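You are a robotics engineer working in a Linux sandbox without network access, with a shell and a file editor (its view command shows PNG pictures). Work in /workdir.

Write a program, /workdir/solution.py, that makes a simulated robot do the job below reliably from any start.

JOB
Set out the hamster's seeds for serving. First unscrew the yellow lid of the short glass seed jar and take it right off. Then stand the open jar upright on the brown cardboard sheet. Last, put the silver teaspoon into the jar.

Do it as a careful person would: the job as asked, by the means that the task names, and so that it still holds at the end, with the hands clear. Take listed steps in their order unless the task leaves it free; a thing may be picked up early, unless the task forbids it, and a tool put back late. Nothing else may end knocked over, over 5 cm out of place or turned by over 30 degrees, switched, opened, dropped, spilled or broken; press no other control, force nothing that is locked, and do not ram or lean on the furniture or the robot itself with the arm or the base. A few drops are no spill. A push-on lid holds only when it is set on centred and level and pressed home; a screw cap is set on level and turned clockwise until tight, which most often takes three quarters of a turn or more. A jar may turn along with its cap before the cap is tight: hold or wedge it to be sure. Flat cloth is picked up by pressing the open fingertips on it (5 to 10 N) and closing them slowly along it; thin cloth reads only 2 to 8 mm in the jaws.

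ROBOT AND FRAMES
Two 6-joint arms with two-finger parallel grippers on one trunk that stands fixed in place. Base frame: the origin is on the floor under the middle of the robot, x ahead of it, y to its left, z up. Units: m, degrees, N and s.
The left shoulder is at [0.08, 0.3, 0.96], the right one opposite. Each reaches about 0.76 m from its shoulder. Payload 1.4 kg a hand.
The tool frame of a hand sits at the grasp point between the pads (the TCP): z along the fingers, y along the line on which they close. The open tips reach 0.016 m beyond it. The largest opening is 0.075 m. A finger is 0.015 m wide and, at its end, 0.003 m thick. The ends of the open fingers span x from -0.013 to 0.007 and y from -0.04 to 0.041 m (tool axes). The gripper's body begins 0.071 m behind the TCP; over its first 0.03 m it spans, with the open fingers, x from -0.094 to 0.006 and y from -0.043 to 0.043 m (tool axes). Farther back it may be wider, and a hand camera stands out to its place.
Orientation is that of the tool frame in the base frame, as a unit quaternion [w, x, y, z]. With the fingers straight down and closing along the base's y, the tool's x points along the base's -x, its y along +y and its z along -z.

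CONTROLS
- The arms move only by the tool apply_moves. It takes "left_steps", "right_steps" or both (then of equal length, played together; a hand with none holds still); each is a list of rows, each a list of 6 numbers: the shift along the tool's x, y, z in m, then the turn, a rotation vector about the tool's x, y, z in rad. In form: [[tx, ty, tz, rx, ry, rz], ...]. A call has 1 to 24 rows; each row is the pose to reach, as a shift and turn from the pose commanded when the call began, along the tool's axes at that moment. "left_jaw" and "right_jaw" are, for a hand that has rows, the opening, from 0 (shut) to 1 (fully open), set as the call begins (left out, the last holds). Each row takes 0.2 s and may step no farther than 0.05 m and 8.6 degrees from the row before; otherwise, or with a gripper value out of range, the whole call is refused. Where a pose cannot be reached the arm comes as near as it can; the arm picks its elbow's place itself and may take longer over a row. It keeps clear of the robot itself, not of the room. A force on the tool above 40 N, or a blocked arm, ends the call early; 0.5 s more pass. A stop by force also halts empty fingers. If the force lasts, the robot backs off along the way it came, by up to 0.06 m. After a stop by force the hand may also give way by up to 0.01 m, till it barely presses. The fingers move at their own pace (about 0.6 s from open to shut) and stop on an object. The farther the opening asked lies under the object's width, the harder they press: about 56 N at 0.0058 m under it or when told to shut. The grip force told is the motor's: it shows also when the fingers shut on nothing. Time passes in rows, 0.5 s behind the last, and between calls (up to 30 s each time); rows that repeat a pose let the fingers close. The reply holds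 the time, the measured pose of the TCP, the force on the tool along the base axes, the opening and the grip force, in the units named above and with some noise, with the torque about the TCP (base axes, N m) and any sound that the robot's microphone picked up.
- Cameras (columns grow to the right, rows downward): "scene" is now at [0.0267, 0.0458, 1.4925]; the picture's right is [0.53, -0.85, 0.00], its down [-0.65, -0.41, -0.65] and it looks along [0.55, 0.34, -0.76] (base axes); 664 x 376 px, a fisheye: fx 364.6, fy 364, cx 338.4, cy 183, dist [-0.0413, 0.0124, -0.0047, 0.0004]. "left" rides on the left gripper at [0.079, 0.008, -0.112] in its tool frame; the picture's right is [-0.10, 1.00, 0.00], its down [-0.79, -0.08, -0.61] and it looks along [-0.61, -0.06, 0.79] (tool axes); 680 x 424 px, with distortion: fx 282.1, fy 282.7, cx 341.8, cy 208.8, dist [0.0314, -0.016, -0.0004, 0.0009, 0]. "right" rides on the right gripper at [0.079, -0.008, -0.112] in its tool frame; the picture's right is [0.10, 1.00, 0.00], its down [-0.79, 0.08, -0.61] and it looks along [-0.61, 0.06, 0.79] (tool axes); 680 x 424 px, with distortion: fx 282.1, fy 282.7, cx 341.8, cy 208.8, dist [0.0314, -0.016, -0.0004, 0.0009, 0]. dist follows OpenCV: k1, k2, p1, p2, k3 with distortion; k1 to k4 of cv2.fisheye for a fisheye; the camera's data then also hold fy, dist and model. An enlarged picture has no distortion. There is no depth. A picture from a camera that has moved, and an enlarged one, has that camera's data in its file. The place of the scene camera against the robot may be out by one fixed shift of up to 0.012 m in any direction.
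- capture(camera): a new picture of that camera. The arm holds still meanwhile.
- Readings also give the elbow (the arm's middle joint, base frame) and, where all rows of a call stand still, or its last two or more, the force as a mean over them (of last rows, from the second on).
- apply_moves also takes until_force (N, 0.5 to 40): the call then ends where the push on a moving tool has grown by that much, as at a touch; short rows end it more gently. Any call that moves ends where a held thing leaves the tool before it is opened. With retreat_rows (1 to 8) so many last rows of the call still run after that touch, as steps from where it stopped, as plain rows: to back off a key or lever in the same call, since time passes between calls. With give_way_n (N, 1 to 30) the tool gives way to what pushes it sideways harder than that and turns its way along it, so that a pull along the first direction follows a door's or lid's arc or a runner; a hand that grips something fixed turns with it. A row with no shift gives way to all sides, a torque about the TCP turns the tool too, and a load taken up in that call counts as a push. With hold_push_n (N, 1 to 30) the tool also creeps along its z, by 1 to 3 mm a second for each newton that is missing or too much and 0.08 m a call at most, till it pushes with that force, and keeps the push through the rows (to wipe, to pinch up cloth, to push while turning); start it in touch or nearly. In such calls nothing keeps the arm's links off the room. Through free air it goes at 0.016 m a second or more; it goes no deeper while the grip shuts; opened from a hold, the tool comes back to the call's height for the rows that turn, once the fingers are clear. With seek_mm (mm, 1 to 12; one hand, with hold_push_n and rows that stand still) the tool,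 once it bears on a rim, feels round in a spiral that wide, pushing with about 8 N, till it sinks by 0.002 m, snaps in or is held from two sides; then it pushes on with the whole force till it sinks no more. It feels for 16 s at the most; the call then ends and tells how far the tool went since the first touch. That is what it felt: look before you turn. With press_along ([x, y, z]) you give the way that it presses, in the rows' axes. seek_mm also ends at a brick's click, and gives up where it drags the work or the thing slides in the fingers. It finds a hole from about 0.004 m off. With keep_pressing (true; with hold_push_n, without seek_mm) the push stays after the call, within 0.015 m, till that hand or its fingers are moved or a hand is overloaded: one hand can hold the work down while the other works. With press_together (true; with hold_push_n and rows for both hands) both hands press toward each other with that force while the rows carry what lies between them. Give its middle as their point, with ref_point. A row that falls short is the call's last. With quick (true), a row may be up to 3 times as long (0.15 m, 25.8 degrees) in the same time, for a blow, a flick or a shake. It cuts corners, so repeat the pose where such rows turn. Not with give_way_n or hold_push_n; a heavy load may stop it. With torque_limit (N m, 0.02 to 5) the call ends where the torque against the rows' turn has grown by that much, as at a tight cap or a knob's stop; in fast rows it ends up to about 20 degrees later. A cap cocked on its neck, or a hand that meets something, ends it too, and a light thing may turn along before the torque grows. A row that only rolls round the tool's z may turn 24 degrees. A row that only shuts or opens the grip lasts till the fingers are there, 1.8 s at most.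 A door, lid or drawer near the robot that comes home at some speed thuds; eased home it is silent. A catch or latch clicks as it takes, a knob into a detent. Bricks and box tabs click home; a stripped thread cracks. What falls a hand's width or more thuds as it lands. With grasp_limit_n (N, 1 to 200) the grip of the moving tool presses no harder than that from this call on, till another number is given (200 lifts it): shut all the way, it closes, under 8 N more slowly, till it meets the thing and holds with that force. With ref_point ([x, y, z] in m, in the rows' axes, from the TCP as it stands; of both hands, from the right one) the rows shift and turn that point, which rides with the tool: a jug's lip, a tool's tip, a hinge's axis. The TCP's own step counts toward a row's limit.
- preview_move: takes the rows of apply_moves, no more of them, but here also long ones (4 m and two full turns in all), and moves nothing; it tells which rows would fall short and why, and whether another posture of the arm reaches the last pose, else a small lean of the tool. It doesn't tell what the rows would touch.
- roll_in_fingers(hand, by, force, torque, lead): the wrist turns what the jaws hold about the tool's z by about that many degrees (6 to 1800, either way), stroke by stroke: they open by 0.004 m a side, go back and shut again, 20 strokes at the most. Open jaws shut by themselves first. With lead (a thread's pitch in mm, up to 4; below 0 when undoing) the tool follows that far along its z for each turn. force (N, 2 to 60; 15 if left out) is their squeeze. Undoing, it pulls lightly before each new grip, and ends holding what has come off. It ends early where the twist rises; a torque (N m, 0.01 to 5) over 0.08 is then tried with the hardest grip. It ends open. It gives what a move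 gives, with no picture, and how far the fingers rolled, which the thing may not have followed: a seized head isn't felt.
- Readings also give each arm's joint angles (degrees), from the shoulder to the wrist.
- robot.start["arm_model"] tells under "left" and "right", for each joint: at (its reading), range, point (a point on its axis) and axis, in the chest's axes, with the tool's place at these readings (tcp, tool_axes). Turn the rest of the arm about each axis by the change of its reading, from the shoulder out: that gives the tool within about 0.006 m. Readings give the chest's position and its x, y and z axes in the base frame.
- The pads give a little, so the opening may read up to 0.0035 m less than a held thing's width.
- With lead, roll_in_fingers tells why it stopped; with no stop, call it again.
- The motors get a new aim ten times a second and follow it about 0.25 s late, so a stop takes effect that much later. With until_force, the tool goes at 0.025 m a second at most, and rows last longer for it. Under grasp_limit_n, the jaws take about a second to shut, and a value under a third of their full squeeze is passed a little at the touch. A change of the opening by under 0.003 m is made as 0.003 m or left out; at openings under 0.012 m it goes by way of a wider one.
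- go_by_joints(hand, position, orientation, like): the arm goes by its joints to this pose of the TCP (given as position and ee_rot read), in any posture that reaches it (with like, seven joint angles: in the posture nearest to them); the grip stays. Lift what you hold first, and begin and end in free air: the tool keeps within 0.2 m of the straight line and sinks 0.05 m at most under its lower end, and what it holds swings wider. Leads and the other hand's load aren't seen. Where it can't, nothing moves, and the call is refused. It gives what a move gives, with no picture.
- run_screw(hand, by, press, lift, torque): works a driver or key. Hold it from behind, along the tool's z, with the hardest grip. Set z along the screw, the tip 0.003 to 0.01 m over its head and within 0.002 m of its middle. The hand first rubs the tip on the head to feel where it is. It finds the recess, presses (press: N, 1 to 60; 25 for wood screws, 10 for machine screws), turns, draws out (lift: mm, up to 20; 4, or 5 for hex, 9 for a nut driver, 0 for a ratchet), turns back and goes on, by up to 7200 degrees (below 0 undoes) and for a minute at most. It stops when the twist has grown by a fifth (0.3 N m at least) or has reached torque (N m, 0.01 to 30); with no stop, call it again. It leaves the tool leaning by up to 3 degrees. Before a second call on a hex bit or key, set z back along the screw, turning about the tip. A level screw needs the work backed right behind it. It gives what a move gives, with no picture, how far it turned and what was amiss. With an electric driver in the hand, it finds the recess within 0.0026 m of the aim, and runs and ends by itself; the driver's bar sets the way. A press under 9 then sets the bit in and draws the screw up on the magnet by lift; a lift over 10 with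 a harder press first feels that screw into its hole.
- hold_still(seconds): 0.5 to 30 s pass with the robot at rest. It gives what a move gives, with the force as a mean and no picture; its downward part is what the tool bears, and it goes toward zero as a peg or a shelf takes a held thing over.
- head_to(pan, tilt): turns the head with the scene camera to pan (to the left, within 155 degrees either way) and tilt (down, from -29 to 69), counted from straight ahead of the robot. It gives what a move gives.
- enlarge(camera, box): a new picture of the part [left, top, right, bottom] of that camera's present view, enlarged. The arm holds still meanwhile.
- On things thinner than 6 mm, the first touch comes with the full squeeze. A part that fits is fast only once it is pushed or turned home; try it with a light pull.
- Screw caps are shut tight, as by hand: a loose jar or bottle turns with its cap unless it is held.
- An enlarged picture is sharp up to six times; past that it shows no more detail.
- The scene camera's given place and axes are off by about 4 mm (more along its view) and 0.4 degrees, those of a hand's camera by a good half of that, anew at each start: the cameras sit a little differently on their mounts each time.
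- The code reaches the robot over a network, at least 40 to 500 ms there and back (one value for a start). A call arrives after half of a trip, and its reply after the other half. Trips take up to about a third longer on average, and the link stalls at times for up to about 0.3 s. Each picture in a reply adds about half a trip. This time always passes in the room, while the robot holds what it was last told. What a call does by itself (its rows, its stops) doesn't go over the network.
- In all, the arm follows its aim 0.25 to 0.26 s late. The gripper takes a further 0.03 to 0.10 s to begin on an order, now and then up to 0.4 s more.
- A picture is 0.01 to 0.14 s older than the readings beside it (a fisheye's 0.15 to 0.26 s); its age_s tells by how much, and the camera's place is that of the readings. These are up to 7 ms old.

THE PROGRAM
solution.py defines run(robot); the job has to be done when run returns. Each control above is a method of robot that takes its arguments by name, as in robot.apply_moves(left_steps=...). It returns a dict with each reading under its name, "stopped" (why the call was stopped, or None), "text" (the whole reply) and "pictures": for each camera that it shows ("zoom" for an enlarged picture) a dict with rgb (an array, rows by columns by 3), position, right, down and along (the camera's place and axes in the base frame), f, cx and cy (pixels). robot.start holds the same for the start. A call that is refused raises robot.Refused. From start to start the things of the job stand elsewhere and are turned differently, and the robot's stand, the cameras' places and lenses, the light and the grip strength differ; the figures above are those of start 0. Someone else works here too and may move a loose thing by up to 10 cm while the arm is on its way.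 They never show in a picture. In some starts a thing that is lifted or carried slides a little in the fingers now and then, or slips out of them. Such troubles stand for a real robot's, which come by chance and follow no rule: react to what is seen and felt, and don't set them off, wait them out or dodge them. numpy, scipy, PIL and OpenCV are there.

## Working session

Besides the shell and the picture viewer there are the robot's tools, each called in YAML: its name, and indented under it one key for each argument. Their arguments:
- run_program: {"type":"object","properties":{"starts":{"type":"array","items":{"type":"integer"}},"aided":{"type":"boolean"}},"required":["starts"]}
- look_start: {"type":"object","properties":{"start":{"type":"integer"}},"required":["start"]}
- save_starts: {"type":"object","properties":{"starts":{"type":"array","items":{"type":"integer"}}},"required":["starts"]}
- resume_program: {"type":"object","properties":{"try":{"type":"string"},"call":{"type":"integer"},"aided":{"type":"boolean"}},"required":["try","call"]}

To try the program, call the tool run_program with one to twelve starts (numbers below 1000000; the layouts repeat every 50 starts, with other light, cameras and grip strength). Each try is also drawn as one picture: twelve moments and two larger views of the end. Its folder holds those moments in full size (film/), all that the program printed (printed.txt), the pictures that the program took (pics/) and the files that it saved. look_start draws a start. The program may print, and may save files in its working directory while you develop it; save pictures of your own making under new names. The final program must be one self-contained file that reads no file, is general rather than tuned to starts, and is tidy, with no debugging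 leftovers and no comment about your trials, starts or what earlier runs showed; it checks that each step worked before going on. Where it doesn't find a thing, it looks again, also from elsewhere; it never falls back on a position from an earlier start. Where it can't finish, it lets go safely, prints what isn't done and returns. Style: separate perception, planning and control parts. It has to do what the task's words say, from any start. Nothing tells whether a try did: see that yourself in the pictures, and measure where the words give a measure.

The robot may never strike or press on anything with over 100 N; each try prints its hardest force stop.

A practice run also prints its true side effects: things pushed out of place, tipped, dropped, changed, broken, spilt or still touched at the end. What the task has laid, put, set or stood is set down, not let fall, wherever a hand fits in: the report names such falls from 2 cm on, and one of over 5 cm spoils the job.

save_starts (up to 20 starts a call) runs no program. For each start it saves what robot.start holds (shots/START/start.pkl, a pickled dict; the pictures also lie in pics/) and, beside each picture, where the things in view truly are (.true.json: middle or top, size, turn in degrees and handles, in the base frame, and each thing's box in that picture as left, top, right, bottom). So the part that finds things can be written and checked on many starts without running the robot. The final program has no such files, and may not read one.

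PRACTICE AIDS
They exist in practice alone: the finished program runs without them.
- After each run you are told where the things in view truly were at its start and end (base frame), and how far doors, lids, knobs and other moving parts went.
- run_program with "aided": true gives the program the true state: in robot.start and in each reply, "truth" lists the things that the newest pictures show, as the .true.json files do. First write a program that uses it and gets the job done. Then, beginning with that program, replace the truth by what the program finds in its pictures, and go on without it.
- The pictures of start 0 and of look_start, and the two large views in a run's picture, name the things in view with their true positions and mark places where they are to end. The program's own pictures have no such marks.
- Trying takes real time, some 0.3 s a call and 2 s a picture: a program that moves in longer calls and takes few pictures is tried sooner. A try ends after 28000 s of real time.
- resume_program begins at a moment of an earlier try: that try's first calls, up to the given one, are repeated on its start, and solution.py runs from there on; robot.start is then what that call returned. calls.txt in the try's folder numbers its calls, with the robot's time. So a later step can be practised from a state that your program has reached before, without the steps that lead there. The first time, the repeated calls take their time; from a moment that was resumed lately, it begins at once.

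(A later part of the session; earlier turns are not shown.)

View /tmp/m.png

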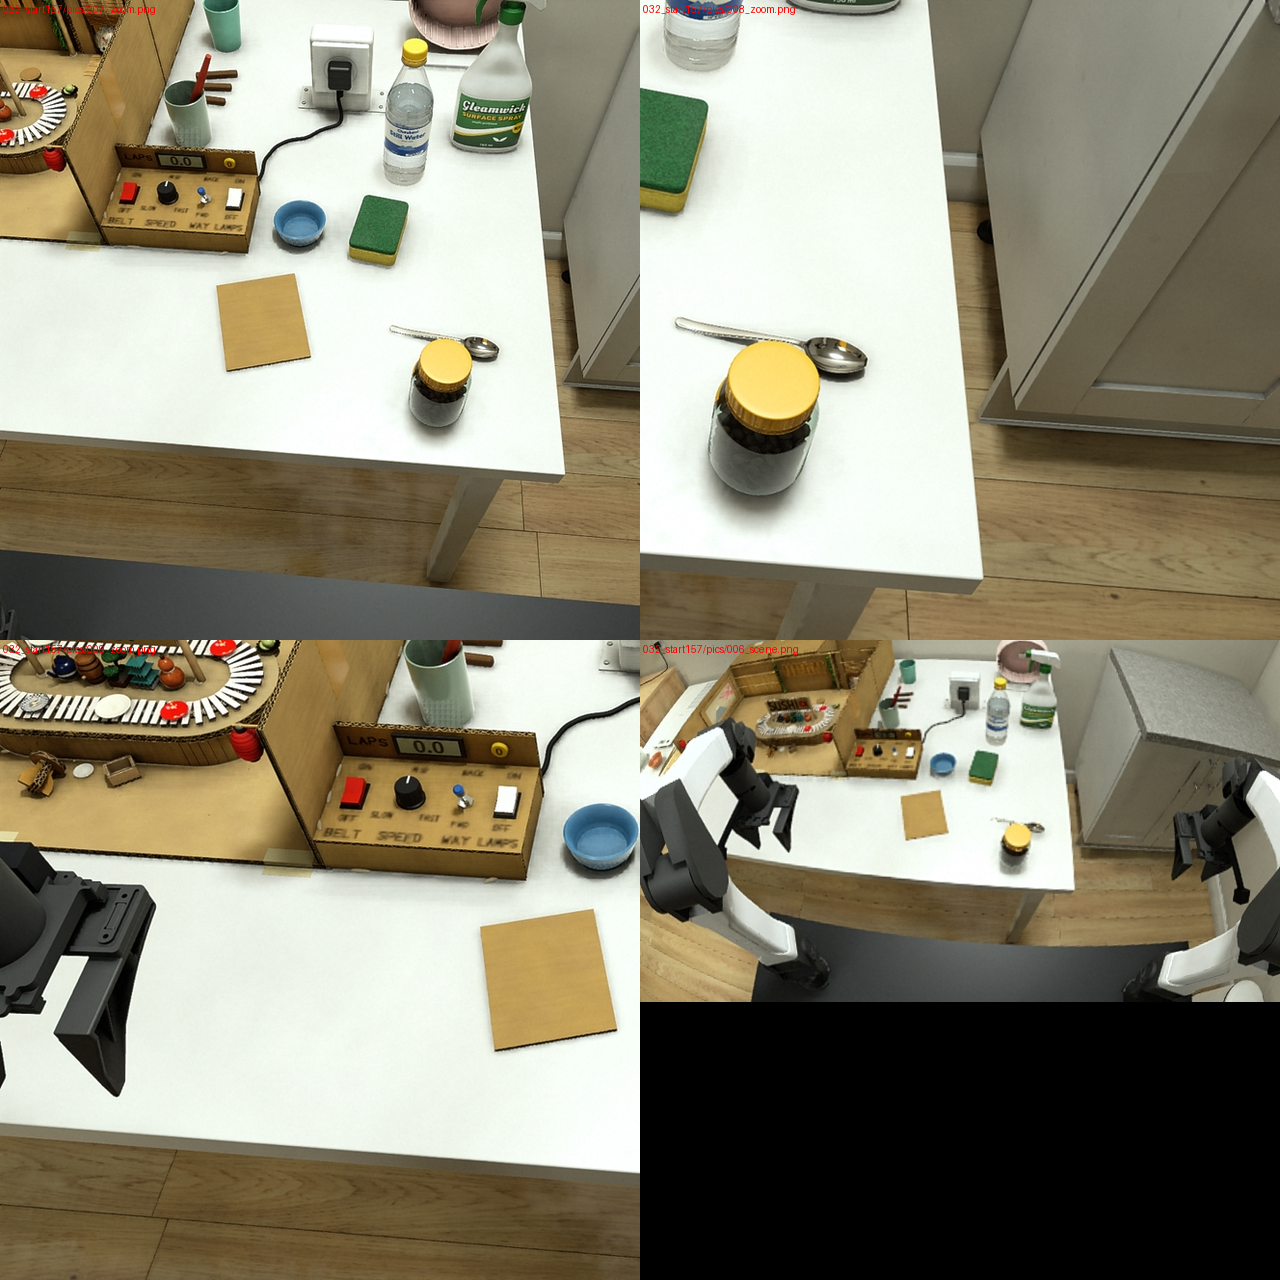

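```bash
cd /workdir; wc -l src/*; cat src/c_perception.py
```

```text
  212 src/a_geometry.py
  167 src/b_model.py
  470 src/c_perception.py
  425 src/d_planning.py
  168 src/e_control.py
  529 src/f_job.py
 1971 total


# ======================================================================= perception: pictures

WORK_AREA = np.array([[0.24, -0.42], [0.86, 0.56]])
FARTHEST_REACH = 0.76
FAR = 9.0


def sample(image, pixels, outside=0.0):
    pixels = np.asarray(pixels, np.float32)
    flat = pixels.reshape(-1, pixels.shape[-2], 2)
    values = cv2.remap(image.astype(np.float32, copy=False), flat[..., 0], flat[..., 1], cv2.INTER_LINEAR,
                       borderValue=[outside] * 3)
    return values.reshape(pixels.shape[:-1] + image.shape[2:])


def ramp(x, low, high):
    return np.clip((x - low) / (high - low), 0, 1)


def disc(radius):
    return cv2.getStructuringElement(cv2.MORPH_ELLIPSE, (2 * int(round(radius)) + 1,) * 2)


def fill_hull(image, pixels, value):
    cv2.fillConvexPoly(image, cv2.convexHull(np.round(np.clip(pixels, -3000, 3000)).astype(np.int32)), value)


def silhouette(size, parts):
    """The mask of convex parts that are given by the pixels of their corners."""
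    mask = np.zeros(size, np.uint8)
    for corners in parts:
        fill_hull(mask, corners, 1)
    return mask


def warmth(rgb):
    return (rgb[..., 0] - rgb[..., 2]) / (rgb[..., 0] + rgb[..., 2] + 0.04)


def yellowness(rgb):
    red, green = rgb[..., 0], rgb[..., 1]
    warm = ramp(warmth(rgb) + 0.12 * ramp(green, 0.65, 0.8), 0.42, 0.55)
    return warm * ramp(green / (red + 0.01), 0.4, 0.5) * ramp(red, 0.07, 0.14)


def tanness(rgb):
    red, green = rgb[..., 0], rgb[..., 1]
    return ramp(warmth(rgb), 0.09, 0.17) * ramp(red, 0.3, 0.45) * ramp(red - green, -0.03, 0.0)


def glow(rgb):
    return rgb[..., 0] - rgb[..., 2]


def streakiness(rgb, radius):
    """Bright warm lines that are less than about twice so many pixels wide."""
    return ramp(cv2.morphologyEx(glow(rgb), cv2.MORPH_TOPHAT, disc(radius)), 0.05, 0.16)


def colourfulness(rgb):
    return np.ptp(rgb, axis=-1) / (rgb.max(-1) + 0.15)


def paleness(rgb):
    return ramp(rgb.min(-1), 0.5, 0.7) * ramp(colourfulness(rgb), 0.2, 0.12)


class View:
    """A picture with its colours balanced, its camera as a function of the belief, and what is hidden in it."""

    def __init__(self, picture, correct, names):
        self.lens, self.names = Lens(picture), list(names)
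        axes = np.array([picture["right"], picture["down"], picture["along"]]).T
        self.told = Pose(np.asarray(picture["position"], float), Rotation.from_matrix(axes).as_matrix())
        self.correct = correct
        rgb = cv2.GaussianBlur(picture["rgb"].astype(np.float32), (0, 0), 0.7)
        palest = rgb.min(2)
        self.rgb = rgb / np.maximum(np.median(rgb[palest >= np.percentile(palest, 88)], axis=0), 40)
        self.depth = np.full(palest.shape, FAR, np.float32)  # how far each pixel sees before something hides the rest

    @property
    def open(self):
        return self.depth == FAR

    def camera(self, belief):
        return Camera(*self.correct(belief, self.told), self.lens)

    def behind(self, belief, parts=(), balls=()):
        """A copy of the view in which these convex parts and balls hide what is behind them."""
        camera, hulls = self.camera(belief), []
        for corners in parts:
            edges = ((corners[:, None] + corners) / 2).reshape(-1, 3)
            edges = edges[within(camera, edges)[:, 2] > 0.01]
            if len(edges) > 2:
                hulls.append(edges)
        for ball in balls:
            ray = ball[:3] - camera.p
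            if unit(ray) @ camera.R[:, 2] > 0.4 and np.linalg.norm(ray) > 2 * ball[3]:
                across = unit(np.cross(ray, camera.R[:, 1]))
                hulls.append(ball[:3] + ring(ball[3], 0)[:, :2] @ [across, np.cross(across, unit(ray))])
        depth, distances = np.full_like(self.depth, FAR), [np.linalg.norm(hull.mean(0) - camera.p) for hull in hulls]
        for i in np.argsort(distances)[::-1]:
            fill_hull(depth, camera.project(hulls[i]), distances[i])
        view = copy.copy(self)
        view.depth = np.minimum(self.depth, cv2.erode(depth, disc(4)))
        return view


class TopView:
    """A view redrawn from straight above, true to scale at one height over the table (rows: y, columns: x)."""

    def __init__(self, view, belief, height, area=WORK_AREA, cell=0.002):
        self.camera, self.origin, self.cell = view.camera(belief), area[0], cell
        xs, ys = (np.arange(low, high, cell) for low, high in area.T)
        self.places = np.stack(np.meshgrid(xs, ys, belief["table"][2] + height), -1)[:, :, 0]
        pixels = self.camera.project(self.places)
        ahead = unit(self.places - self.camera.p) @ self.camera.R[:, 2] > 0.55
        self.rgb, self.open = sample(view.rgb, pixels), (sample(view.open, pixels) > 0.99) & ahead
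        self.inland = within(belief.pose("table"), self.places)[..., :2].min(-1)

    def blur(self, image, width):
        return cv2.GaussianBlur(image, (0, 0), width / self.cell)

    def stamp(self, parts):
        reach = int(0.11 / self.cell)
        return silhouette((2 * reach + 1,) * 2, [part[:, :2] / self.cell + reach for part in parts])

    def search(self, inside, around, shape, margin, turns=(0,), weight=1.0, doubt=1.0):
        """The place on the table and the turn (degrees) at which a shape fits best, and how well (up to 1)."""
        pixel, degrees, score = best_match(inside, around, self.open, shape, margin / self.cell, turns,
                                           weight * (self.inland > 0), doubt)
        return Sighting(self.origin + pixel * self.cell, degrees, score)


Sighting = namedtuple("Sighting", "xy yaw score")


def best_match(inside, around, seen, shape, margin, turns, weight, doubt=1.0):
    """The pixel and turn at which a shape best lies on `inside` and a border around it on `around`, and that score.
    Hidden pixels count as a poor match, with `doubt` times the weight of the others."""
    border = cv2.dilate(shape, disc(2 * margin)) - cv2.dilate(shape, disc(margin))
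    counts = np.where(seen, 1, doubt).astype(np.float32)
    pairs = [(np.where(seen, image, unseen).astype(np.float32) * counts, mask.astype(np.float32) / mask.sum())
             for image, unseen, mask in ((inside, 0.3, shape), (1.5 * (around - 1), -0.2, border))]

    def mean_under(image, mask):
        total = cv2.filter2D(image, -1, mask, borderType=cv2.BORDER_CONSTANT)
        return total if doubt == 1 else total / cv2.filter2D(counts, -1, mask)

    matches = []
    for degrees in turns:
        spin = cv2.getRotationMatrix2D([len(shape) // 2] * 2, -float(degrees), 1)
        scores = weight * sum(mean_under(image, cv2.warpAffine(mask, spin, mask.shape)) for image, mask in pairs)
        row, column = np.unravel_index(np.argmax(scores), scores.shape)
        matches.append((np.array([column, row]), degrees, scores[row, column]))
    return max(matches, key=lambda match: match[2])


# ======================================================================= perception: finding things

def sight_table(view, belief):
    """The x and y of the near right corner of the pale table top."""
    top = TopView(view, belief, 0.0, cell=0.004)
    pale = cv2.morphologyEx(((paleness(top.rgb) > 0.6) & top.open).astype(np.uint8), cv2.MORPH_OPEN, disc(3))
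    labels, count = ndimage.label(pale)
    if not count:
        return None
    table = labels == np.argmax(np.bincount(labels.ravel())[1:]) + 1
    near = np.percentile(table.argmax(1)[table.any(1)], 30)
    right = np.percentile(table.argmax(0)[table.any(0)], 30)
    return top.origin + np.array([near, right]) * top.cell


def seeds_beneath(view, top, height):
    """For each place of a top view, how surely dark seeds show where a jar's shoulder would be."""
    shoulders = top.places + 0.028 * unit((top.camera.p - top.places) * [1, 1, 0]) + (0.072 - height) * UP
    light = sample(view.rgb, top.camera.project(shoulders)).mean(-1)
    return ramp(cv2.erode(cv2.blur(light, (3, 3)), disc(2)), 0.33, 0.18)


def sight_shut_jar(view, belief):
    top = TopView(view, belief, 0.092)
    return top.search(yellowness(top.rgb), ramp(colourfulness(top.rgb), 0.45, 0.3), top.stamp(SHAPES["lid"]), 0.008,
                      weight=seeds_beneath(view, top, 0.092))


def sight_open_jar(view, belief):
    top = TopView(view, belief, COLLAR_HEIGHT)
    streaks = streakiness(top.rgb, 2)
    collar = top.stamp([ring(COLLAR_RADIUS + 0.001, 0)]) - top.stamp([ring(COLLAR_RADIUS - 0.002, 0)])
    return top.search(cv2.dilate(streaks, disc(1)), 1 - streaks, collar, 0.004,
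                      weight=seeds_beneath(view, top, COLLAR_HEIGHT))


def sight_lid(view, belief):
    top = TopView(view, belief, 0.008)
    return top.search(ramp(warmth(top.rgb), 0.15, 0.3) * ramp(top.rgb[..., 0], 0.55, 0.7), paleness(top.rgb),
                      top.stamp(SHAPES["lid"]), 0.008)


def sight_sheet(view, belief):
    top = TopView(view, belief, SHEET_THICKNESS, cell=0.003)
    top.open &= top.inland > 0
    return top.search(tanness(top.rgb), paleness(top.rgb), top.stamp(SHAPES["sheet"]), 0.007, range(0, 180, 6))


def sight_spoon(view, belief, near=None, reach=0.04):
    """Looks all over the table, or more closely within reach of an earlier pose. Steel shows by its fine detail."""
    if near is None:
        top, turns, darkest = TopView(view, belief, 0.007), range(0, 360, 5), 0.3
        weight = top.places[..., 0] < FARTHEST_REACH
    else:
        top = TopView(view, belief, 0.007, near.p[:2] + [[-0.12], [0.12]], 0.001)
        turns, darkest = heading_of(near.R[:, 0]) + np.arange(-16, 17, 2), 0.1
        weight = np.linalg.norm((top.places - near.p)[..., :2], axis=-1) < reach
    top.open &= top.inland > 0.006
    light = top.rgb.mean(-1)
    detail = top.blur(np.abs(light - top.blur(light, 0.002)) / (top.blur(light, 0.006) + 0.05), 0.001)
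    detail = cv2.morphologyEx(detail, cv2.MORPH_CLOSE, disc(0.005 / top.cell))
    grain = np.percentile(detail[top.open], 30) if top.open.any() else 0
    painted = cv2.morphologyEx(colourfulness(top.rgb), cv2.MORPH_OPEN, disc(0.008 / top.cell))
    steel = ramp(detail - grain, 0.015, 0.065) * ramp(painted, 0.4, 0.25)
    return top.search(steel, (1 - steel) * ramp(light, darkest, 1.7 * darkest), top.stamp(SHAPES["spoon"]), 0.007,
                      turns, weight, 1.0 if near is None else 0.2)


def clutter_heights(view, belief, cell=0.01):
    """How high something may stand at each place of the work area: up to where bare table shows behind it."""
    top = TopView(view, belief, 0.0, cell=cell)
    covered = cv2.morphologyEx(((paleness(view.rgb) < 0.4) * view.open).astype(np.uint8), cv2.MORPH_OPEN, disc(1))
    standing, heights = top.open & (top.inland > 0.012), np.zeros(top.open.shape)
    for height in np.arange(0, 0.25, cell):
        standing &= sample(covered, top.camera.project(top.places + height * UP), outside=1.0) > 0.5
        heights += cell * standing
    return heights


def slide_of_jar(view, earlier, belief, jar):
    """How far (m) the seeds of a held jar with this pose have moved between two pictures of the hand's camera."""
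    camera, size = view.camera(belief), np.array(view.open.shape[::-1])
    pixels = camera.project(placed(jar, np.vstack([ring(0.02, 0.012), ring(0.02, 0.06)])))
    (left, top), (right, bottom) = np.clip([pixels.min(0), pixels.max(0)], 0, size).astype(int)
    now, before = (np.log(np.clip(v.rgb.mean(-1), 0.03, 0.3)).astype(np.float32) for v in (view, earlier))
    scores = cv2.matchTemplate(now, before[top:bottom, left:right], cv2.TM_CCOEFF_NORMED)
    shift = np.subtract(np.unravel_index(np.argmax(scores), scores.shape), (top, left))
    return np.linalg.norm(shift) * (np.linalg.norm((jar.p - camera.p)[:2]) - JAR_RADIUS) / view.lens.focal[0]


def change(view, earlier):
    """How surely each pixel shows something that an earlier picture of the same view lacks, soft shadows aside."""
    ratio = np.log((view.rgb + 0.1) / (earlier.rgb + 0.1))
    shade = cv2.medianBlur(np.clip(128 + 80 * ratio.mean(-1), 0, 255).astype(np.uint8), 121) / 80 - 1.6
    return ramp(np.abs(ratio - shade[..., None]).max(-1), 0.1, 0.3)


def sight_spoon_aloft(view, earlier, belief, spoon, reach):
    """The pixel of the spoon's bowl within about `reach` of where this pose puts it, and how well it matched.
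    The spoon may have rolled over in the fingers."""
    camera = view.camera(belief)
    bowl, scale = camera.project(placed(spoon, BOWL)), view.lens.focal[0] / np.linalg.norm(spoon.p - camera.p)
    away = np.linalg.norm(np.moveaxis(np.indices(view.open.shape)[::-1], 0, -1) - bowl, axis=-1) / scale
    new, half, matches = change(view, earlier), int(0.1 * scale), []
    for roll in range(0, 360, 90):
        parts = [placed(spoon, (part - BOWL) @ about("x", roll) + BOWL) for part in SHAPES["spoon"][2:]]
        shape = silhouette((2 * half + 1,) * 2, [camera.project(part) - bowl + half for part in parts])
        matches.append(best_match(new, 1 - new, view.open, shape, 0.003 * scale, range(-24, 25, 4),
                                  np.maximum(1 - 0.3 * (away / reach) ** 2, 0)))
    pixel, _, score = max(matches, key=lambda match: match[2])
    return pixel, score


def handle_over_jar(view, earlier, belief):
    """How well something new that sticks out of the jar's mouth shows, leaning in whichever way (up to 1)."""
    heights = np.linspace(0.004, 0.026, 12)[:, None]
    lines = np.array([(JAR_HEIGHT + heights) * UP + (out + heights * out / 0.04) * level(azimuth)
                      for azimuth in range(0, 360, 8) for out in np.arange(0, 0.025, 0.003)])
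    pixels = view.camera(belief).project(placed(belief.pose("jar"), lines))
    return sample(change(view, earlier) * view.open, pixels).mean(1).max()


# ======================================================================= perception: fitting outlines

Trace = namedtuple("Trace", "points pixels normals ranges")  # a border: on the thing, in the picture, and how far off


class Outline:
    """The visible border of a thing. `curves` gives, in the thing's frame, lines of points with a point
    on their inner side; `member` is 1 on the thing; `contrast` drops across its border."""

    least_drop, least_share, searched = 0.06, 0.45, True

    @staticmethod
    def response(image, pixels, steps):
        return sample(image, pixels - steps) - sample(image, pixels + steps)

    def pose(self, belief):
        return belief.pose(self.name)

    def trace(self, belief, camera):
        pose = self.pose(belief)
        points, pixels, normals = [np.zeros((0, 3))], [np.zeros((0, 2))], [np.zeros((0, 2))]
        for line, inner in self.curves(within(pose, camera.p)):
            seen = camera.project(placed(pose, line))
            normal = unit(np.gradient(seen, axis=0))[:, ::-1] * [1, -1]
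            inward = camera.project(placed(pose, line + 0.002 * unit(inner - line))) - seen
            ahead = unit(placed(pose, line) - camera.p) @ camera.R[:, 2] > 0.55
            points.append(line[ahead])
            pixels.append(seen[ahead])
            normals.append((normal * -np.sign((normal * inward).sum(1, keepdims=True)))[ahead])
        points, pixels, normals = map(np.concatenate, (points, pixels, normals))
        return Trace(points, pixels, normals, np.linalg.norm(placed(pose, points) - camera.p, axis=1))


class JarOutline(Outline):
    """A border on the jar, which leans about its waist when it stands on the edge of the sheet."""

    name = "jar"

    def pose(self, belief):
        lean, waist = turn(at(belief["lean"], 0)), JAR_WAIST * UP
        return Pose(belief.pose("jar").p + waist - lean @ waist, lean)


class LidOutline(JarOutline):
    """The lid on the jar, together with the collar under it."""

    inset = 2
    member = staticmethod(yellowness)

    @staticmethod
    def contrast(rgb):
        return rgb[..., 0] - 2 * rgb[..., 2]

    @staticmethod
    def curves(eye):
        facing, middle = heading_of(eye), (LID_BOTTOM + LID_TOP) / 2 * UP
        half = np.degrees(np.arccos(min(LID_RADIUS / (np.hypot(*eye[:2]) + 1e-9), 1)))
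        near = facing + np.linspace(-0.88, 0.88, 20) * half
        far = facing + 180 + np.linspace(-0.92, 0.92, 24) * (180 - half)
        curves = [(ring(LID_RADIUS, LID_TOP, far if eye[2] > LID_TOP else near), middle)]
        if half > 25:
            curves.append((ring(COLLAR_RADIUS + 0.0015, COLLAR_HEIGHT - 0.001, near), middle))
            heights = np.linspace(LID_BOTTOM + 0.003, LID_TOP - 0.003, 8)[:, None]
            curves += [(ring(LID_RADIUS, heights, side), middle) for side in (facing - half, facing + half)]
        return curves


class CollarOutline(JarOutline):
    """The collar of the open jar: a thin line, not a border."""

    inset, least_share = 0, 0.35
    contrast = staticmethod(glow)

    @staticmethod
    def member(rgb):
        return cv2.dilate(streakiness(rgb, 6), disc(1))

    @staticmethod
    def response(image, pixels, steps):
        depth = steps + 3.5 * unit(steps)
        return sample(image, pixels) - (sample(image, pixels - depth) + sample(image, pixels + depth)) / 2

    @staticmethod
    def curves(eye):
        return [(ring(COLLAR_RADIUS, COLLAR_HEIGHT, np.arange(0, 360, 6)), COLLAR_HEIGHT * UP)]


class SheetOutline(Outline):
    name, inset = "sheet", 2
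    member, contrast = staticmethod(tanness), staticmethod(glow)

    @staticmethod
    def curves(eye):
        if eye[2] < 0.2 * np.linalg.norm(eye):
            return []
        corners = [at(SHEET_SIZE / 2 * way, SHEET_THICKNESS) for way in ((1, 1), (1, -1), (-1, -1), (-1, 1), (1, 1))]
        return [(np.linspace(a, b, 18)[1:-1], SHEET_THICKNESS * UP) for a, b in zip(corners, corners[1:])]


class EdgeOutline(Outline):
    """One of the two table edges that meet at its near right corner."""

    name, inset = "table", 2
    member = staticmethod(paleness)
    least_drop, searched = 0.12, False

    def __init__(self, axis, length):
        self.line = np.linspace(0.02, length, int(length * 90))[:, None] * np.eye(3)[axis]

    @staticmethod
    def contrast(rgb):
        return rgb.min(-1)

    def curves(self, eye):
        return [(self.line, self.line + [0.01, 0.01, 0])] if eye[2] > 0.04 else []


def best_shift(view, outline, member, trace, reach):
    """The shift of an outline in the picture at which it best borders on its colour."""
    steps = np.arange(-reach, reach + 1, max(1.0, reach / 20))
    shifts = np.stack(np.meshgrid(steps, steps), -1).reshape(-1, 1, 2)
    score = (outline.response(member, trace.pixels + shifts, (2.5 + reach / 15) * trace.normals)
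             * (sample(view.depth, trace.pixels + shifts) > trace.ranges)).mean(1)
    return shifts[np.argmax(score - 0.02 * np.linalg.norm(shifts[:, 0], axis=1) / reach), 0]


def find_edges(view, outline, member, contrast, trace, window):
    """How far out along each normal the border lies, whether it was found, and whether it was in view."""
    steps, pixels, normals = np.arange(-window, window + 0.1, 0.25), trace.pixels, trace.normals[:, None]
    track = pixels[:, None] + normals * steps[:, None]
    drop = outline.response(contrast, track, normals)
    on_thing = sample(member, track - outline.inset * normals)
    best, rows = np.argmax(drop * on_thing, axis=1), np.arange(len(pixels))
    near = np.clip(best[:, None] + np.arange(-5, 6), 0, len(steps) - 1)
    weight = np.maximum(drop[rows[:, None], near] - 0.6 * drop[rows, best, None], 1e-9)
    offsets = (steps[near] * weight).sum(1) / weight.sum(1)
    visible = sample(view.depth, pixels[:, None] + normals * [[-3], [0], [3]]).min(1) > trace.ranges
    found = (visible & (drop[rows, best] > outline.least_drop) & (on_thing[rows, best] > 0.4)
             & (best > 0) & (best < len(steps) - 1))
    return offsets, found, visible


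def fit_outlines(belief, view, outlines):
    """Fit the belief to the borders seen in a picture. Returns the fitted belief, how far that is from the old
    one (in standard deviations), and for each outline in view the share of it that was met."""
    images = {o: (o.member(view.rgb), o.contrast(view.rgb)) for o in outlines}
    guess, P, shares, surprise = belief.having(belief.x.copy()), belief.P, {}, 0.0
    for stage, window in enumerate((7, 6, 4, 3, 2.5)):
        traces = {o: o.trace(guess, view.camera(guess)) for o in outlines}
        traces, blocks, shares = {o: t for o, t in traces.items() if len(t.points) >= 8}, [], {}
        if not traces:
            break

        def outward(b):
            camera = view.camera(b)
            return np.concatenate([(camera.project(placed(o.pose(b), t.points)) * t.normals).sum(1)
                                   for o, t in traces.items()])
        slopes = guess.slopes(outward, [*view.names, "table", "lean", *(o.name for o in outlines)])[1]
        ends = np.cumsum([len(t.points) for t in traces.values()])
        for (outline, trace), rows in zip(traces.items(), np.split(slopes, ends)):
            doubt = np.sqrt(((rows @ P) * rows).sum(1)).mean()
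            shift, width = np.zeros(2), window
            if outline.searched and stage == 0:
                shift = best_shift(view, outline, images[outline][0], trace, np.clip(3.5 * doubt, 12, 70))
            elif not outline.searched:
                if stage == 0 and blocks:
                    continue
                width = np.clip(3 * doubt, window, 25)
            offsets, found, visible = find_edges(view, outline, *images[outline],
                                                 trace._replace(pixels=trace.pixels + shift), width)
            if visible.sum() < max(8, 0.3 * len(visible) * outline.searched):
                continue
            shares[outline] = (found & (np.abs(offsets) < 1.5)).sum() / visible.sum()
            if found.sum() >= max(6, outline.least_share * visible.sum()):
                blocks.append((rows[found], (offsets + trace.normals @ shift)[found]))
        if not blocks:
            break
        rows, offsets = (np.concatenate(v) for v in zip(*blocks))
        group = np.concatenate([np.full(len(b[1]), i) for i, b in enumerate(blocks)])
        misfit, scale = offsets + rows @ (guess.x - belief.x), np.ones(len(offsets))
        for _ in range(4):
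            noise = np.diag(scale * 1.2 ** 2) + 0.5 ** 2 * (group[:, None] == group)
            x, P = belief.solved(rows, misfit, noise)
            scale = 1 + ((misfit - rows @ (x - belief.x)) / (window / 3)) ** 4
        guess = belief.having(x)
        surprise = np.sqrt(max((x - belief.x) @ np.linalg.pinv(belief.P, 1e-12, True) @ (x - belief.x), 0))
    guess.P = P
    return guess, surprise, shares
```

```bash
cd /workdir; cat src/f_job.py
```

```text
# ======================================================================= keeping watch

class Watch:
    """Takes pictures and keeps the belief and the room up to date from them."""

    HEAD_AIMS = ((5, 57), (-15, 50), (25, 50))  # pan and tilt

    def __init__(self, rig, room, travel):
        self.rig, self.room, self.belief, self.travel = rig, room, room.belief, travel
        self.edges = [EdgeOutline(1, 0.7), EdgeOutline(0, 0.45)]
        self.outlines = {"sheet": SheetOutline(), "jar": LidOutline()}
        self.wide = None
        self.jar_frame = self.bare_jar = None  # a part of the scene around the jar, and its view without the spoon

    @property
    def jar_is_open(self):
        return isinstance(self.outlines["jar"], CollarOutline)

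    def box(self, points):
        """A square of the scene camera's picture that holds these points."""
        pixels, size = self.wide.camera(self.belief).project(points), np.array(self.wide.open.shape[::-1])
        side = int(np.clip(np.ptp(pixels, axis=0).max(), 140, size.min()))
        corner = np.clip((pixels.min(0) + pixels.max(0) - side) / 2, 0, size - side).astype(int)
        return [*corner.tolist(), *(corner + side).tolist()]

    def close_up(self, point):
        return self.rig.scene_view(self.box(point[None]))

    def overview(self, ys=(-0.28, 0.4)):
        return self.rig.scene_view(self.box(box((0.3, 0.8), ys, (self.belief["table"][2],))))

    def views(self, first):
        """One view, then others from nearer by and from the hands, for something that is hard to find."""
        yield first
        yield self.overview((-0.4, 0.0))
        yield self.overview((0.1, 0.55))
        for hand, pitch in itertools.product(HANDS, (85, 60)):
            self.travel(hand, Pose(np.array([0.4, PARKED[hand].p[1] / 3, 0.98]), tool_axes(0, pitch)))
            view = self.rig.hand_view(hand)
            self.look(view)
            self.travel(hand, PARKED[hand])
            yield view

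    def past(self, view, names):
        """The view, with those of the named things that stand on the table hiding what is behind them."""
        shapes = {**SHAPES, "jar": SHAPES["open jar" if self.jar_is_open else "jar"]}
        return view.behind(self.belief, [placed(self.belief.pose(name), part)
                                         for name in self.room.things.intersection(names) for part in shapes[name]])

    def look(self, view):
        """Refine the belief from a view. Tells for each thing in it whether it is where it was believed to be."""
        outlines = [o for name, o in self.outlines.items() if name in self.room.things] + self.edges
        met = {}
        while outlines:
            guess, surprise, shares = fit_outlines(self.belief, view, outlines)
            missed = [o for o, share in shares.items() if share < o.least_share]
            if not missed and surprise < 6:
                self.belief.x, self.belief.P = guess.x, guess.P
                return {**met, **{o.name: True for o in shares}}
            missed = missed or list(shares)[:1]
            met.update({o.name: False for o in missed})
            outlines = [o for o in outlines if o not in missed]
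        return met

    def look_at_jar(self):
        return self.look(self.close_up(self.belief.pose("jar").p + 0.06 * UP))

    def note(self, name, sighting, least=0.55):
        """Take a good sighting as the thing's place."""
        if sighting.score < least:
            return False
        self.belief.reset(name, [*sighting.xy, 0, np.radians(sighting.yaw)], [0.015, 0.015, 0.0003, 0.06])
        self.room.things.add(name)
        return True

    def find_table(self):
        for pan, tilt in self.HEAD_AIMS:
            self.rig.call("head_to", pan=pan, tilt=tilt)
            corner = sight_table(self.rig.scene_view(), self.belief)
            if corner is not None:
                self.belief.reset("table", [*corner, USUAL_TABLE_HEIGHT, 0], [0.02, 0.02, 0.005, 0.03])
                return True
        return False

    def find_jar(self, view):
        """Find the jar, shut or open; in doubt it is taken to be as it was."""
        shut, opened = sight_shut_jar(view, self.belief), sight_open_jar(view, self.belief)
        is_open = opened.score - shut.score > (-0.25 if self.jar_is_open else 0.1)
        if not self.note("jar", opened if is_open else shut):
            return False
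        self.outlines["jar"] = CollarOutline() if is_open else LidOutline()
        return True

    def find_sheet(self, view):
        return self.note("sheet", sight_sheet(self.past(view, {"jar"}), self.belief), 0.4)

    def find_spoon(self, view):
        if not self.note("spoon", sight_spoon(self.past(view, {"jar", "lid"}), self.belief), 0.45):
            return False
        if self.measure_spoon(self.close_up(self.belief.pose("spoon").p), 0.04, 0.65) < 0.65:
            self.room.things.discard("spoon")
        return "spoon" in self.room.things

    def measure_spoon(self, view, reach, least):
        """How well the spoon shows near its believed place; if at least that well, the belief is refined."""
        spoon = self.belief.pose("spoon")
        sighting = sight_spoon(self.past(view, {"jar", "lid"}), self.belief, spoon, reach)
        if sighting.score >= least:
            seen = Pose(at(sighting.xy, spoon.p[2]), about("z", sighting.yaw))
            rays = placed(seen, SPOON_ENDS) - view.camera(self.belief).p
            in_camera = rays @ view.camera(self.belief).R

            def misfit(belief):
                camera = view.camera(belief)
                aims = in_camera @ camera.R.T
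                ends = placed(belief.pose("spoon"), SPOON_ENDS)
                return ((camera.p + aims * (ends[:, 2:] - camera.p[2]) / aims[:, 2:] - ends) @ seen.R)[:, :2].ravel()
            slant = np.linalg.norm(rays[1]) / -rays[1, 2]
            self.belief.require(misfit, ["spoon", "table", *view.names], [0.02, 0.002, 0.0015 * slant ** 2, 0.002])
        return sighting.score

    def jar_is_on_sheet(self):
        return beyond_sheet(self.belief.pose("sheet"), self.belief.pose("jar").p) < -JAR_RADIUS

    def seat_jar(self):
        """Take in what the jar stands on: the table, the sheet, or the sheet's edge, where it leans."""
        beyond = beyond_sheet(self.belief.pose("sheet"), self.belief.pose("jar").p)
        on_edge = -0.01 < beyond < JAR_RADIUS + 0.005
        self.belief.x[self.belief.index["jar"][2]] = SHEET_THICKNESS * (0.7 if on_edge else beyond < 0)
        self.belief.reset("lean", np.zeros(2), np.full(2, 0.08 * on_edge))

    def remember_jar(self):
        self.jar_frame = self.box(self.belief.pose("jar").p[None] + 0.13 * UP)
        self.bare_jar = self.rig.scene_view(self.jar_frame)

    def spoon_is_in_jar(self):
        if self.bare_jar is None:
            return False
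        return handle_over_jar(self.rig.scene_view(self.jar_frame), self.bare_jar, self.belief) > 0.8

    def survey(self):
        """With both arms out of the way, find the table and all that is on it anew. Returns the main view."""
        if self.wide is None and not self.find_table():
            raise Trouble("the table is not to be seen")
        self.wide = self.rig.scene_view()
        self.room.things.clear()
        main = self.overview()
        for name, find in (("jar", self.find_jar), ("sheet", self.find_sheet)):
            if not any(map(find, self.views(main))):
                raise Trouble(f"the {name} is not to be seen")
        self.seat_jar()
        self.look(main)
        self.look_at_jar()
        if self.jar_is_open:
            self.note("lid", sight_lid(self.past(main, {"jar"}), self.belief))
        self.find_spoon(main)
        self.room.map_clutter(clutter_heights(self.past(self.wide, SHAPES), self.belief))
        return main

    def glance(self):
        """With the arms where they are, check whether the sheet or the spoon has been moved. Tells whether it has."""
        view, moved = self.past(self.overview(), {"jar", "lid"}), False
        for name, sight in (("sheet", sight_sheet), ("spoon", sight_spoon)):
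            if name in self.room.things:
                sighting, old = sight(view, self.belief), self.belief.pose(name)
                if sighting.score > 0.65 and np.linalg.norm(sighting.xy - old.p[:2]) > 0.012:
                    moved = self.note(name, sighting)
        self.look(view)
        return moved


# ======================================================================= the job

class Job:
    """Surveys the table, does the next step that is still to do, and starts over until none is left."""

    ROUNDS = 30

    def __init__(self, robot):
        self.belief = Belief()
        self.belief.reset("scene", np.zeros(6), [0.006] * 3 + [0.005] * 3)
        self.belief.reset("table", [*WORK_AREA[0], USUAL_TABLE_HEIGHT, 0], np.zeros(4))
        self.rig, self.room = Rig(robot, self.belief), Room(self.belief)
        self.planner, self.watch = Planner(self.rig, self.room), Watch(self.rig, self.room, self.travel)
        self.engaged = set()  # hands whose fingers are around something
        self.attempt = None  # the hand and pose of the grip that is being tried
        self.least_swing = 55  # for less, the shut jar is worth moving
        self.spoon_was_over_jar = False  # when it last left the hand
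        self.undone = "nothing has been done"

    def run(self):
        for _ in range(self.ROUNDS):
            try:
                self.attempt = None
                self.withdraw()
                step = self.next_step(self.watch.survey())
                if step is None:
                    print("Done: the open jar stands on the cardboard sheet with the teaspoon in it.")
                    return
                step()
            except Trouble as trouble:
                print(f"Starting over, as {trouble}.")
                self.planner.failed = [*self.planner.failed, self.attempt] if self.attempt else []
        try:
            self.withdraw()
        except Trouble as trouble:
            print(f"The hands could not be withdrawn, as {trouble}.")
        print(f"Not finished: {self.undone}.")

    def next_step(self, view):
        if not self.watch.jar_is_open:
            self.undone = "the jar is not open, not on the sheet, and the spoon is not in it"
            return self.open_jar
        if not self.watch.jar_is_on_sheet():
            self.undone = "the open jar is not on the sheet, and the spoon is not in it"
            return self.stand_jar_on_sheet
        self.undone = "the spoon is not in the jar"
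        if self.spoon_was_over_jar and self.watch.spoon_is_in_jar():
            return None
        if "spoon" in self.room.things or any(map(self.watch.find_spoon, self.watch.views(view))):
            return self.serve_spoon
        if self.watch.spoon_is_in_jar():
            return None
        raise Trouble("the spoon is not to be seen")

    # ---- general moves

    def travel(self, hand, goal):
        self.rig.play(hand, self.planner.route(hand, goal))

    def release(self, hand, opening=JAW_SPAN, back=0.075):
        """Open the jaws and draw the fingers back from what they held."""
        self.rig.loads.pop(hand, None)
        self.rig.set_jaw(hand, opening)
        self.engaged.discard(hand)
        arm, way = self.rig.arms[hand], [backed(self.rig.pose(hand), d) for d in np.linspace(0.01, back, 6)]
        way = list(itertools.takewhile(lambda pose: arm.joints_for(self.belief, pose)[1] > -3, way))
        if way:
            self.rig.slide(hand, way[-1], step=0.012)

    def lay_down(self, hand, pose, opening):
        """Lay what the hand holds on the table."""
        load = self.rig.loads[hand]
        self.travel(hand, shifted(pose, HOVER * UP))
        self.rig.lower(hand, pose)
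        lying = chained(self.rig.pose(hand), load.pose)
        self.release(hand, opening, 0.05)
        self.watch.note(load.name, Sighting(lying.p[:2], heading_of(lying.R[:, 0]), 1.0))

    def withdraw(self):
        """Set down what is held (on a free place, else straight down), let go, and park both arms."""
        for hand in HANDS:
            held = self.rig.loads[hand].name if hand in self.rig.loads else None
            with contextlib.suppress(Trouble):
                if held == "lid":
                    self.lay_down(hand, self.planner.lid_place(hand), JAW_SPAN)
                elif held == "spoon":
                    self.lay_down(hand, self.planner.spoon_rest(hand), 0.04)
            with contextlib.suppress(Trouble):
                if hand in self.rig.loads:
                    place = chained(self.rig.pose(hand), self.rig.loads[hand].pose).p
                    self.rig.lower(hand, shifted(self.rig.pose(hand), self.room.spot(place) - place))
            if hand in self.engaged:
                self.release(hand)
        for hand in HANDS:
            if gap(self.rig.pose(hand), PARKED[hand])[0] > 0.03:
                self.travel(hand, PARKED[hand])

    def approach(self, grip, stops):
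        """Bring the open fingers around the jar, checking at each stop by the hand's camera where it stands."""
        hand = grip.hand
        if self.rig.opening(hand) < JAW_SPAN - 0.002:
            self.rig.set_jaw(hand, JAW_SPAN)
        sightings = 0
        for i in range(len(stops)):
            stop = grip.stops(self.belief.pose("jar").p, stops)[i]
            (self.rig.slide if i else self.travel)(hand, stop)
            met = self.watch.look(self.rig.hand_view(hand))
            if met.get("jar"):
                sightings += 1
            elif {**met, **self.watch.look_at_jar()}.get("jar") is False:
                raise Trouble("the jar is not where it was")
        if not sightings:
            raise Trouble(f"the {hand} hand's camera does not show the jar")
        foot = self.belief.pose("jar").p
        self.rig.settle(hand, grip.stops(foot, stops)[-1])
        self.engaged.add(hand)
        self.rig.slide(hand, grip.pose(foot), step=0.01)
        self.rig.settle(hand, grip.pose(foot), 0.002)

    # ---- carrying the jar

    def move_jar(self, target):
        """Stand the jar at the place that target() gives."""
        grip = self.planner.jar_grip(self.belief.pose("jar").p, target())
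        if not grip:
            raise Trouble("no hand can carry the jar to its place")
        hand = grip.hand
        self.attempt = hand, grip.pose(self.belief.pose("jar").p)
        self.approach(grip, BODY_STOPS)
        self.rig.grasp(hand, "jar", (0.06, 0.07), 40.0)
        foot = self.belief.pose("jar").p
        self.rig.loads[hand] = load = Load("jar", relative(self.rig.pose(hand), Pose(foot, np.eye(3))))
        self.room.things.discard("jar")
        try:
            self.carry_jar(grip, foot, target)
        finally:
            self.watch.note("jar", Sighting(chained(self.rig.pose(hand), load.pose).p[:2], 0, 1.0))
        self.release(hand)

    def carry_jar(self, grip, foot, target):
        """Carry the held jar upright, just over the table, and lower it until it stands."""
        hand, held, gripped = grip.hand, self.rig.loads[grip.hand].pose, self.rig.hand_view(grip.hand)

        def checked_view():
            view = self.rig.hand_view(hand)
            if slide_of_jar(view, gripped, self.belief, chained(self.rig.pose(hand), held)) > 0.006:
                raise Trouble("the jar has slid in the fingers")
            return view

        self.watch.glance()
        for _ in range(3):
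            way, grip = self.planner.carry(grip, foot, target())
            self.rig.settle(hand, way[0], 0.004)
            for leg in self.planner.legs(way, held):
                checked_view()
                self.rig.slide(hand, *leg, step=0.011)
            foot = target()
            if not self.watch.glance():
                break
        self.watch.look(checked_view())
        goal = grip.pose(target())
        self.rig.settle(hand, Pose(at(goal.p, self.rig.pose(hand).p[2]), goal.R), 0.004)
        if not self.rig.lower(hand, goal):
            raise Trouble("the jar did not come to stand")

    def stand_jar_on_sheet(self):
        def target():
            place = self.planner.place_on_sheet()
            if place is None:
                raise Trouble("something is in the way on the sheet")
            return place

        if self.planner.place_on_sheet() is None and "spoon" in self.room.things:
            self.clear_spoon_away()
        else:
            self.move_jar(target)

    # ---- opening the jar

    def open_jar(self):
        foot = self.belief.pose("jar").p
        plan = self.planner.opening(foot) if self.room.inland(foot) > 0.05 else None
        if not plan or plan.last - plan.first < self.least_swing:
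            spot, swing = self.planner.opening_spot(foot) or (None, 0)
            if swing > (plan.last - plan.first + 10 if plan else 0):
                self.move_jar(lambda: spot)
                self.least_swing = 40
                return
        if not plan:
            return self.clear_spoon_away()
        self.attempt = "right", plan.hold.pose(foot)
        self.approach(plan.hold, HOLD_STOPS)
        self.rig.grasp("right", "jar", (0.06, 0.07))
        self.belief.loosen("jar", [0.007, 0.007, 0, 0])
        self.watch.look_at_jar()
        self.approach(plan.lid_grip, LID_STOPS)
        self.unscrew(plan)
        self.watch.glance()
        self.lay_down("left", self.planner.lid_place("left"), JAW_SPAN)
        self.release("right")

    def unscrew(self, plan):
        """Swing the lid round stroke by stroke, pulling lightly, until it can be lifted off."""
        foot = self.belief.pose("jar").p

        def arc(first, last, rise=0.0, base=0.0):
            count = int(abs(last - first) / 5) + 2
            return [shifted(plan.lid_grip._replace(heading=heading).pose(foot), (base + up) * UP) for heading, up
                    in zip(np.linspace(first, last, count)[1:], np.linspace(0, rise, count)[1:])]

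        def spacing():
            return self.rig.pose("left").p[2] - self.rig.pose("right").p[2]

        heading = plan.lid_grip.heading
        for _ in range(int(800 / (plan.last - plan.first)) + 1):
            way = arc(heading, plan.first)
            self.rig.slide("left", *way)
            self.rig.settle("left", way[-1], 0.002)
            self.rig.grasp("left", "lid", (0.049, 0.06))
            gripped, lid = spacing(), relative(self.rig.pose("left"), Pose(foot + LID_BOTTOM * UP, np.eye(3)))
            self.rig.slide("left", *arc(plan.first, plan.last, 0.01, self.rig.pose("left").p[2] - way[-1].p[2]))
            heading = plan.last
            for pulls, parted in enumerate((0.009, 0.022), 1):
                self.rig.slide("left", shifted(self.rig.pose("left"), 0.018 * UP), step=0.006)
                if spacing() - gripped < parted:
                    break
            else:
                self.rig.loads["left"] = Load("lid", lid)
                self.rig.settle("left", arc(heading, heading, base=LID_LIFT)[-1], 0.005)
                self.rig.check_load("left")
                self.watch.outlines["jar"] = CollarOutline()
                return
            self.rig.slide("left", shifted(self.rig.pose("left"), -0.02 * pulls * UP), step=0.007)
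            self.rig.set_jaw("left", LID_JAWS)
        raise Trouble("the lid does not come off")

    # ---- the spoon

    def hover_over_spoon(self, pinch, reach):
        """Measure the spoon in the hand's camera, and go just above the pinch. Returns the pinch's pose."""
        if self.watch.measure_spoon(self.rig.hand_view(pinch.hand), reach, 0.6) < 0.35:
            raise Trouble("the spoon is not where it was")
        goal = pinch.pose(self.belief.pose("spoon"))
        if self.rig.opening(pinch.hand) > pinch.opening + 0.004:
            self.rig.set_jaw(pinch.hand, pinch.opening)
        self.rig.slide(pinch.hand, shifted(goal, HOVER * UP))
        self.rig.settle(pinch.hand, shifted(goal, HOVER * UP), 0.003)
        return goal

    def take_spoon(self, pinch):
        hand, lookout = pinch.hand, self.planner.lookout(pinch, self.belief.pose("spoon"))
        self.spoon_was_over_jar = False
        self.attempt = hand, pinch.pose(self.belief.pose("spoon"))
        self.rig.set_jaw(hand, JAW_SPAN)
        self.travel(hand, lookout)
        self.hover_over_spoon(pinch, 0.025)
        self.engaged.add(hand)
        for _ in range(3):
            goal = self.hover_over_spoon(pinch, 0.015)
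            touched = self.rig.lower(hand, goal, 0.022)
            if not touched or self.rig.tip_height(hand)(self.belief) > -0.005:
                break
            self.rig.take_touch(hand)  # the hand was higher than believed, so its camera has misjudged the distance
            if gap(self.rig.pose(hand), pinch.pose(self.belief.pose("spoon")))[0] < 0.006:
                break
            self.rig.slide(hand, shifted(self.rig.pose(hand), (HOVER + 0.012) * UP), step=0.008)
        self.rig.grasp(hand, "spoon", (LEAST_WIDTH["spoon"], 0.045 if pinch.along > 0.02 else 0.014), 20.0)
        if touched and self.room.room_around(goal.p, {"spoon"}) > pinch.opening / 2:
            self.rig.take_touch(hand)
        self.rig.loads[hand] = Load("spoon", pinch.held())
        self.room.things.discard("spoon")
        self.rig.slide(hand, shifted(self.rig.pose(hand), (HOVER + 0.012) * UP), step=0.008)

    def move_spoon(self, pinch, place):
        self.take_spoon(pinch)
        self.lay_down(pinch.hand, holding(place, pinch.held()), pinch.opening)

    def clear_spoon_away(self):
        """Lay the spoon somewhere else, far from the table's edges if it can be, to make room for the jar."""
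        for inland in (0.15, 0.11, 0.07):
            move = self.planner.spoon_move(lambda place: self.room.inland(place.p) > inland
                                           and np.linalg.norm(place.p - self.belief.pose("spoon").p) > 0.06)
            if move:
                return self.move_spoon(*move)
        raise Trouble("there is no room to work")

    def serve_spoon(self):
        """Put the spoon into the jar, or first lay it where that can be done from."""
        spoon, insertions = self.belief.pose("spoon"), {}

        def is_nearer(place):
            return np.linalg.norm(place.p[:2] - BETWEEN_HANDS) < np.linalg.norm(spoon.p[:2] - BETWEEN_HANDS) - 0.05

        for along in HANDLE_PINCHES:
            pinch = self.planner.serving_pinch(spoon, along, insertions)
            if pinch:
                return self.insert_spoon(pinch, insertions[pinch])
            move = (self.planner.spoon_move(lambda place: self.planner.serving_pinch(place, along, insertions))
                    or self.planner.spoon_move(is_nearer))
            if move:
                return self.move_spoon(*move)
        raise Trouble("no hand can bring the spoon into the jar")

    def insert_spoon(self, pinch, insertion):
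        hand = pinch.hand
        self.watch.remember_jar()
        self.take_spoon(pinch)
        insertion = self.aim_spoon(hand, insertion)
        foot, held = self.belief.pose("jar").p, self.rig.loads[hand].pose
        mouth, deep, deepest = (holding(spoon_in_jar(insertion, foot, depth), held)
                                for depth in (0, insertion.depth - 0.012, insertion.depth))
        self.spoon_was_over_jar = True
        self.rig.slide(hand, mouth, step=0.008)
        self.rig.settle(hand, mouth, 0.003)
        self.rig.slide(hand, deep, step=0.005)
        self.rig.lower(hand, deepest, 0.0)
        self.watch.note("standing spoon", Sighting(foot[:2], 0, 1.0))
        self.release(hand, 0.035, 0.05)

    def aim_spoon(self, hand, insertion):
        """Hold the spoon's tip over the jar's mouth, measuring in the scene camera how it sits in the fingers."""
        pinched = self.rig.loads[hand].pose
        askew = 0.03 if self.rig.opening(hand) > 0.004 else 0.1  # held by its edges, or rolled onto its faces
        self.belief.reset("slip", np.zeros(6), [0.004, 0.001, 0.004, askew, 0.12, askew])

        def held(belief):
            return chained(nudged(Pose(FINGERTIP, np.eye(3)), belief["slip"]), shifted(pinched, -FINGERTIP))

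        for _ in range(6):
            hover = holding(spoon_in_jar(insertion, self.belief.pose("jar").p, -HOVER), held(self.belief))
            if gap(self.rig.pose(hand), hover)[0] > 0.04:
                self.travel(hand, hover)
            self.rig.settle(hand, hover, 0.003)
            view, tool = self.rig.scene_view(self.watch.jar_frame), self.rig.true_pose(hand)
            if self.watch.look(view).get("jar") is False:
                raise Trouble("the jar is not where it was")
            spoon = chained(tool(self.belief), held(self.belief))
            pixel, score = sight_spoon_aloft(view, self.watch.bare_jar, self.belief, spoon, 0.03)
            if score < 0.35:
                raise Trouble("the spoon does not show over the jar")
            self.belief.require(lambda b: view.camera(b).project(placed(chained(tool(b), held(b)), BOWL)) - pixel,
                                ["slip", "scene", *self.rig.arms[hand].names], 3.0)
            self.rig.loads[hand] = self.rig.loads[hand]._replace(pose=held(self.belief))
            if not self.planner.can_insert(hand, held(self.belief), insertion):
                other = self.planner.insertion(hand, held(self.belief))
                if other:
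                    insertion = other
                    continue
            if gap(spoon, chained(tool(self.belief), held(self.belief)))[0] < 0.004:
                return insertion
            self.belief.loosen("slip", [0.002, 0, 0.002, 0, 0.03, 0])
        raise Trouble("the spoon does not keep still in the fingers")


def run(robot):
    Job(robot).run()
```

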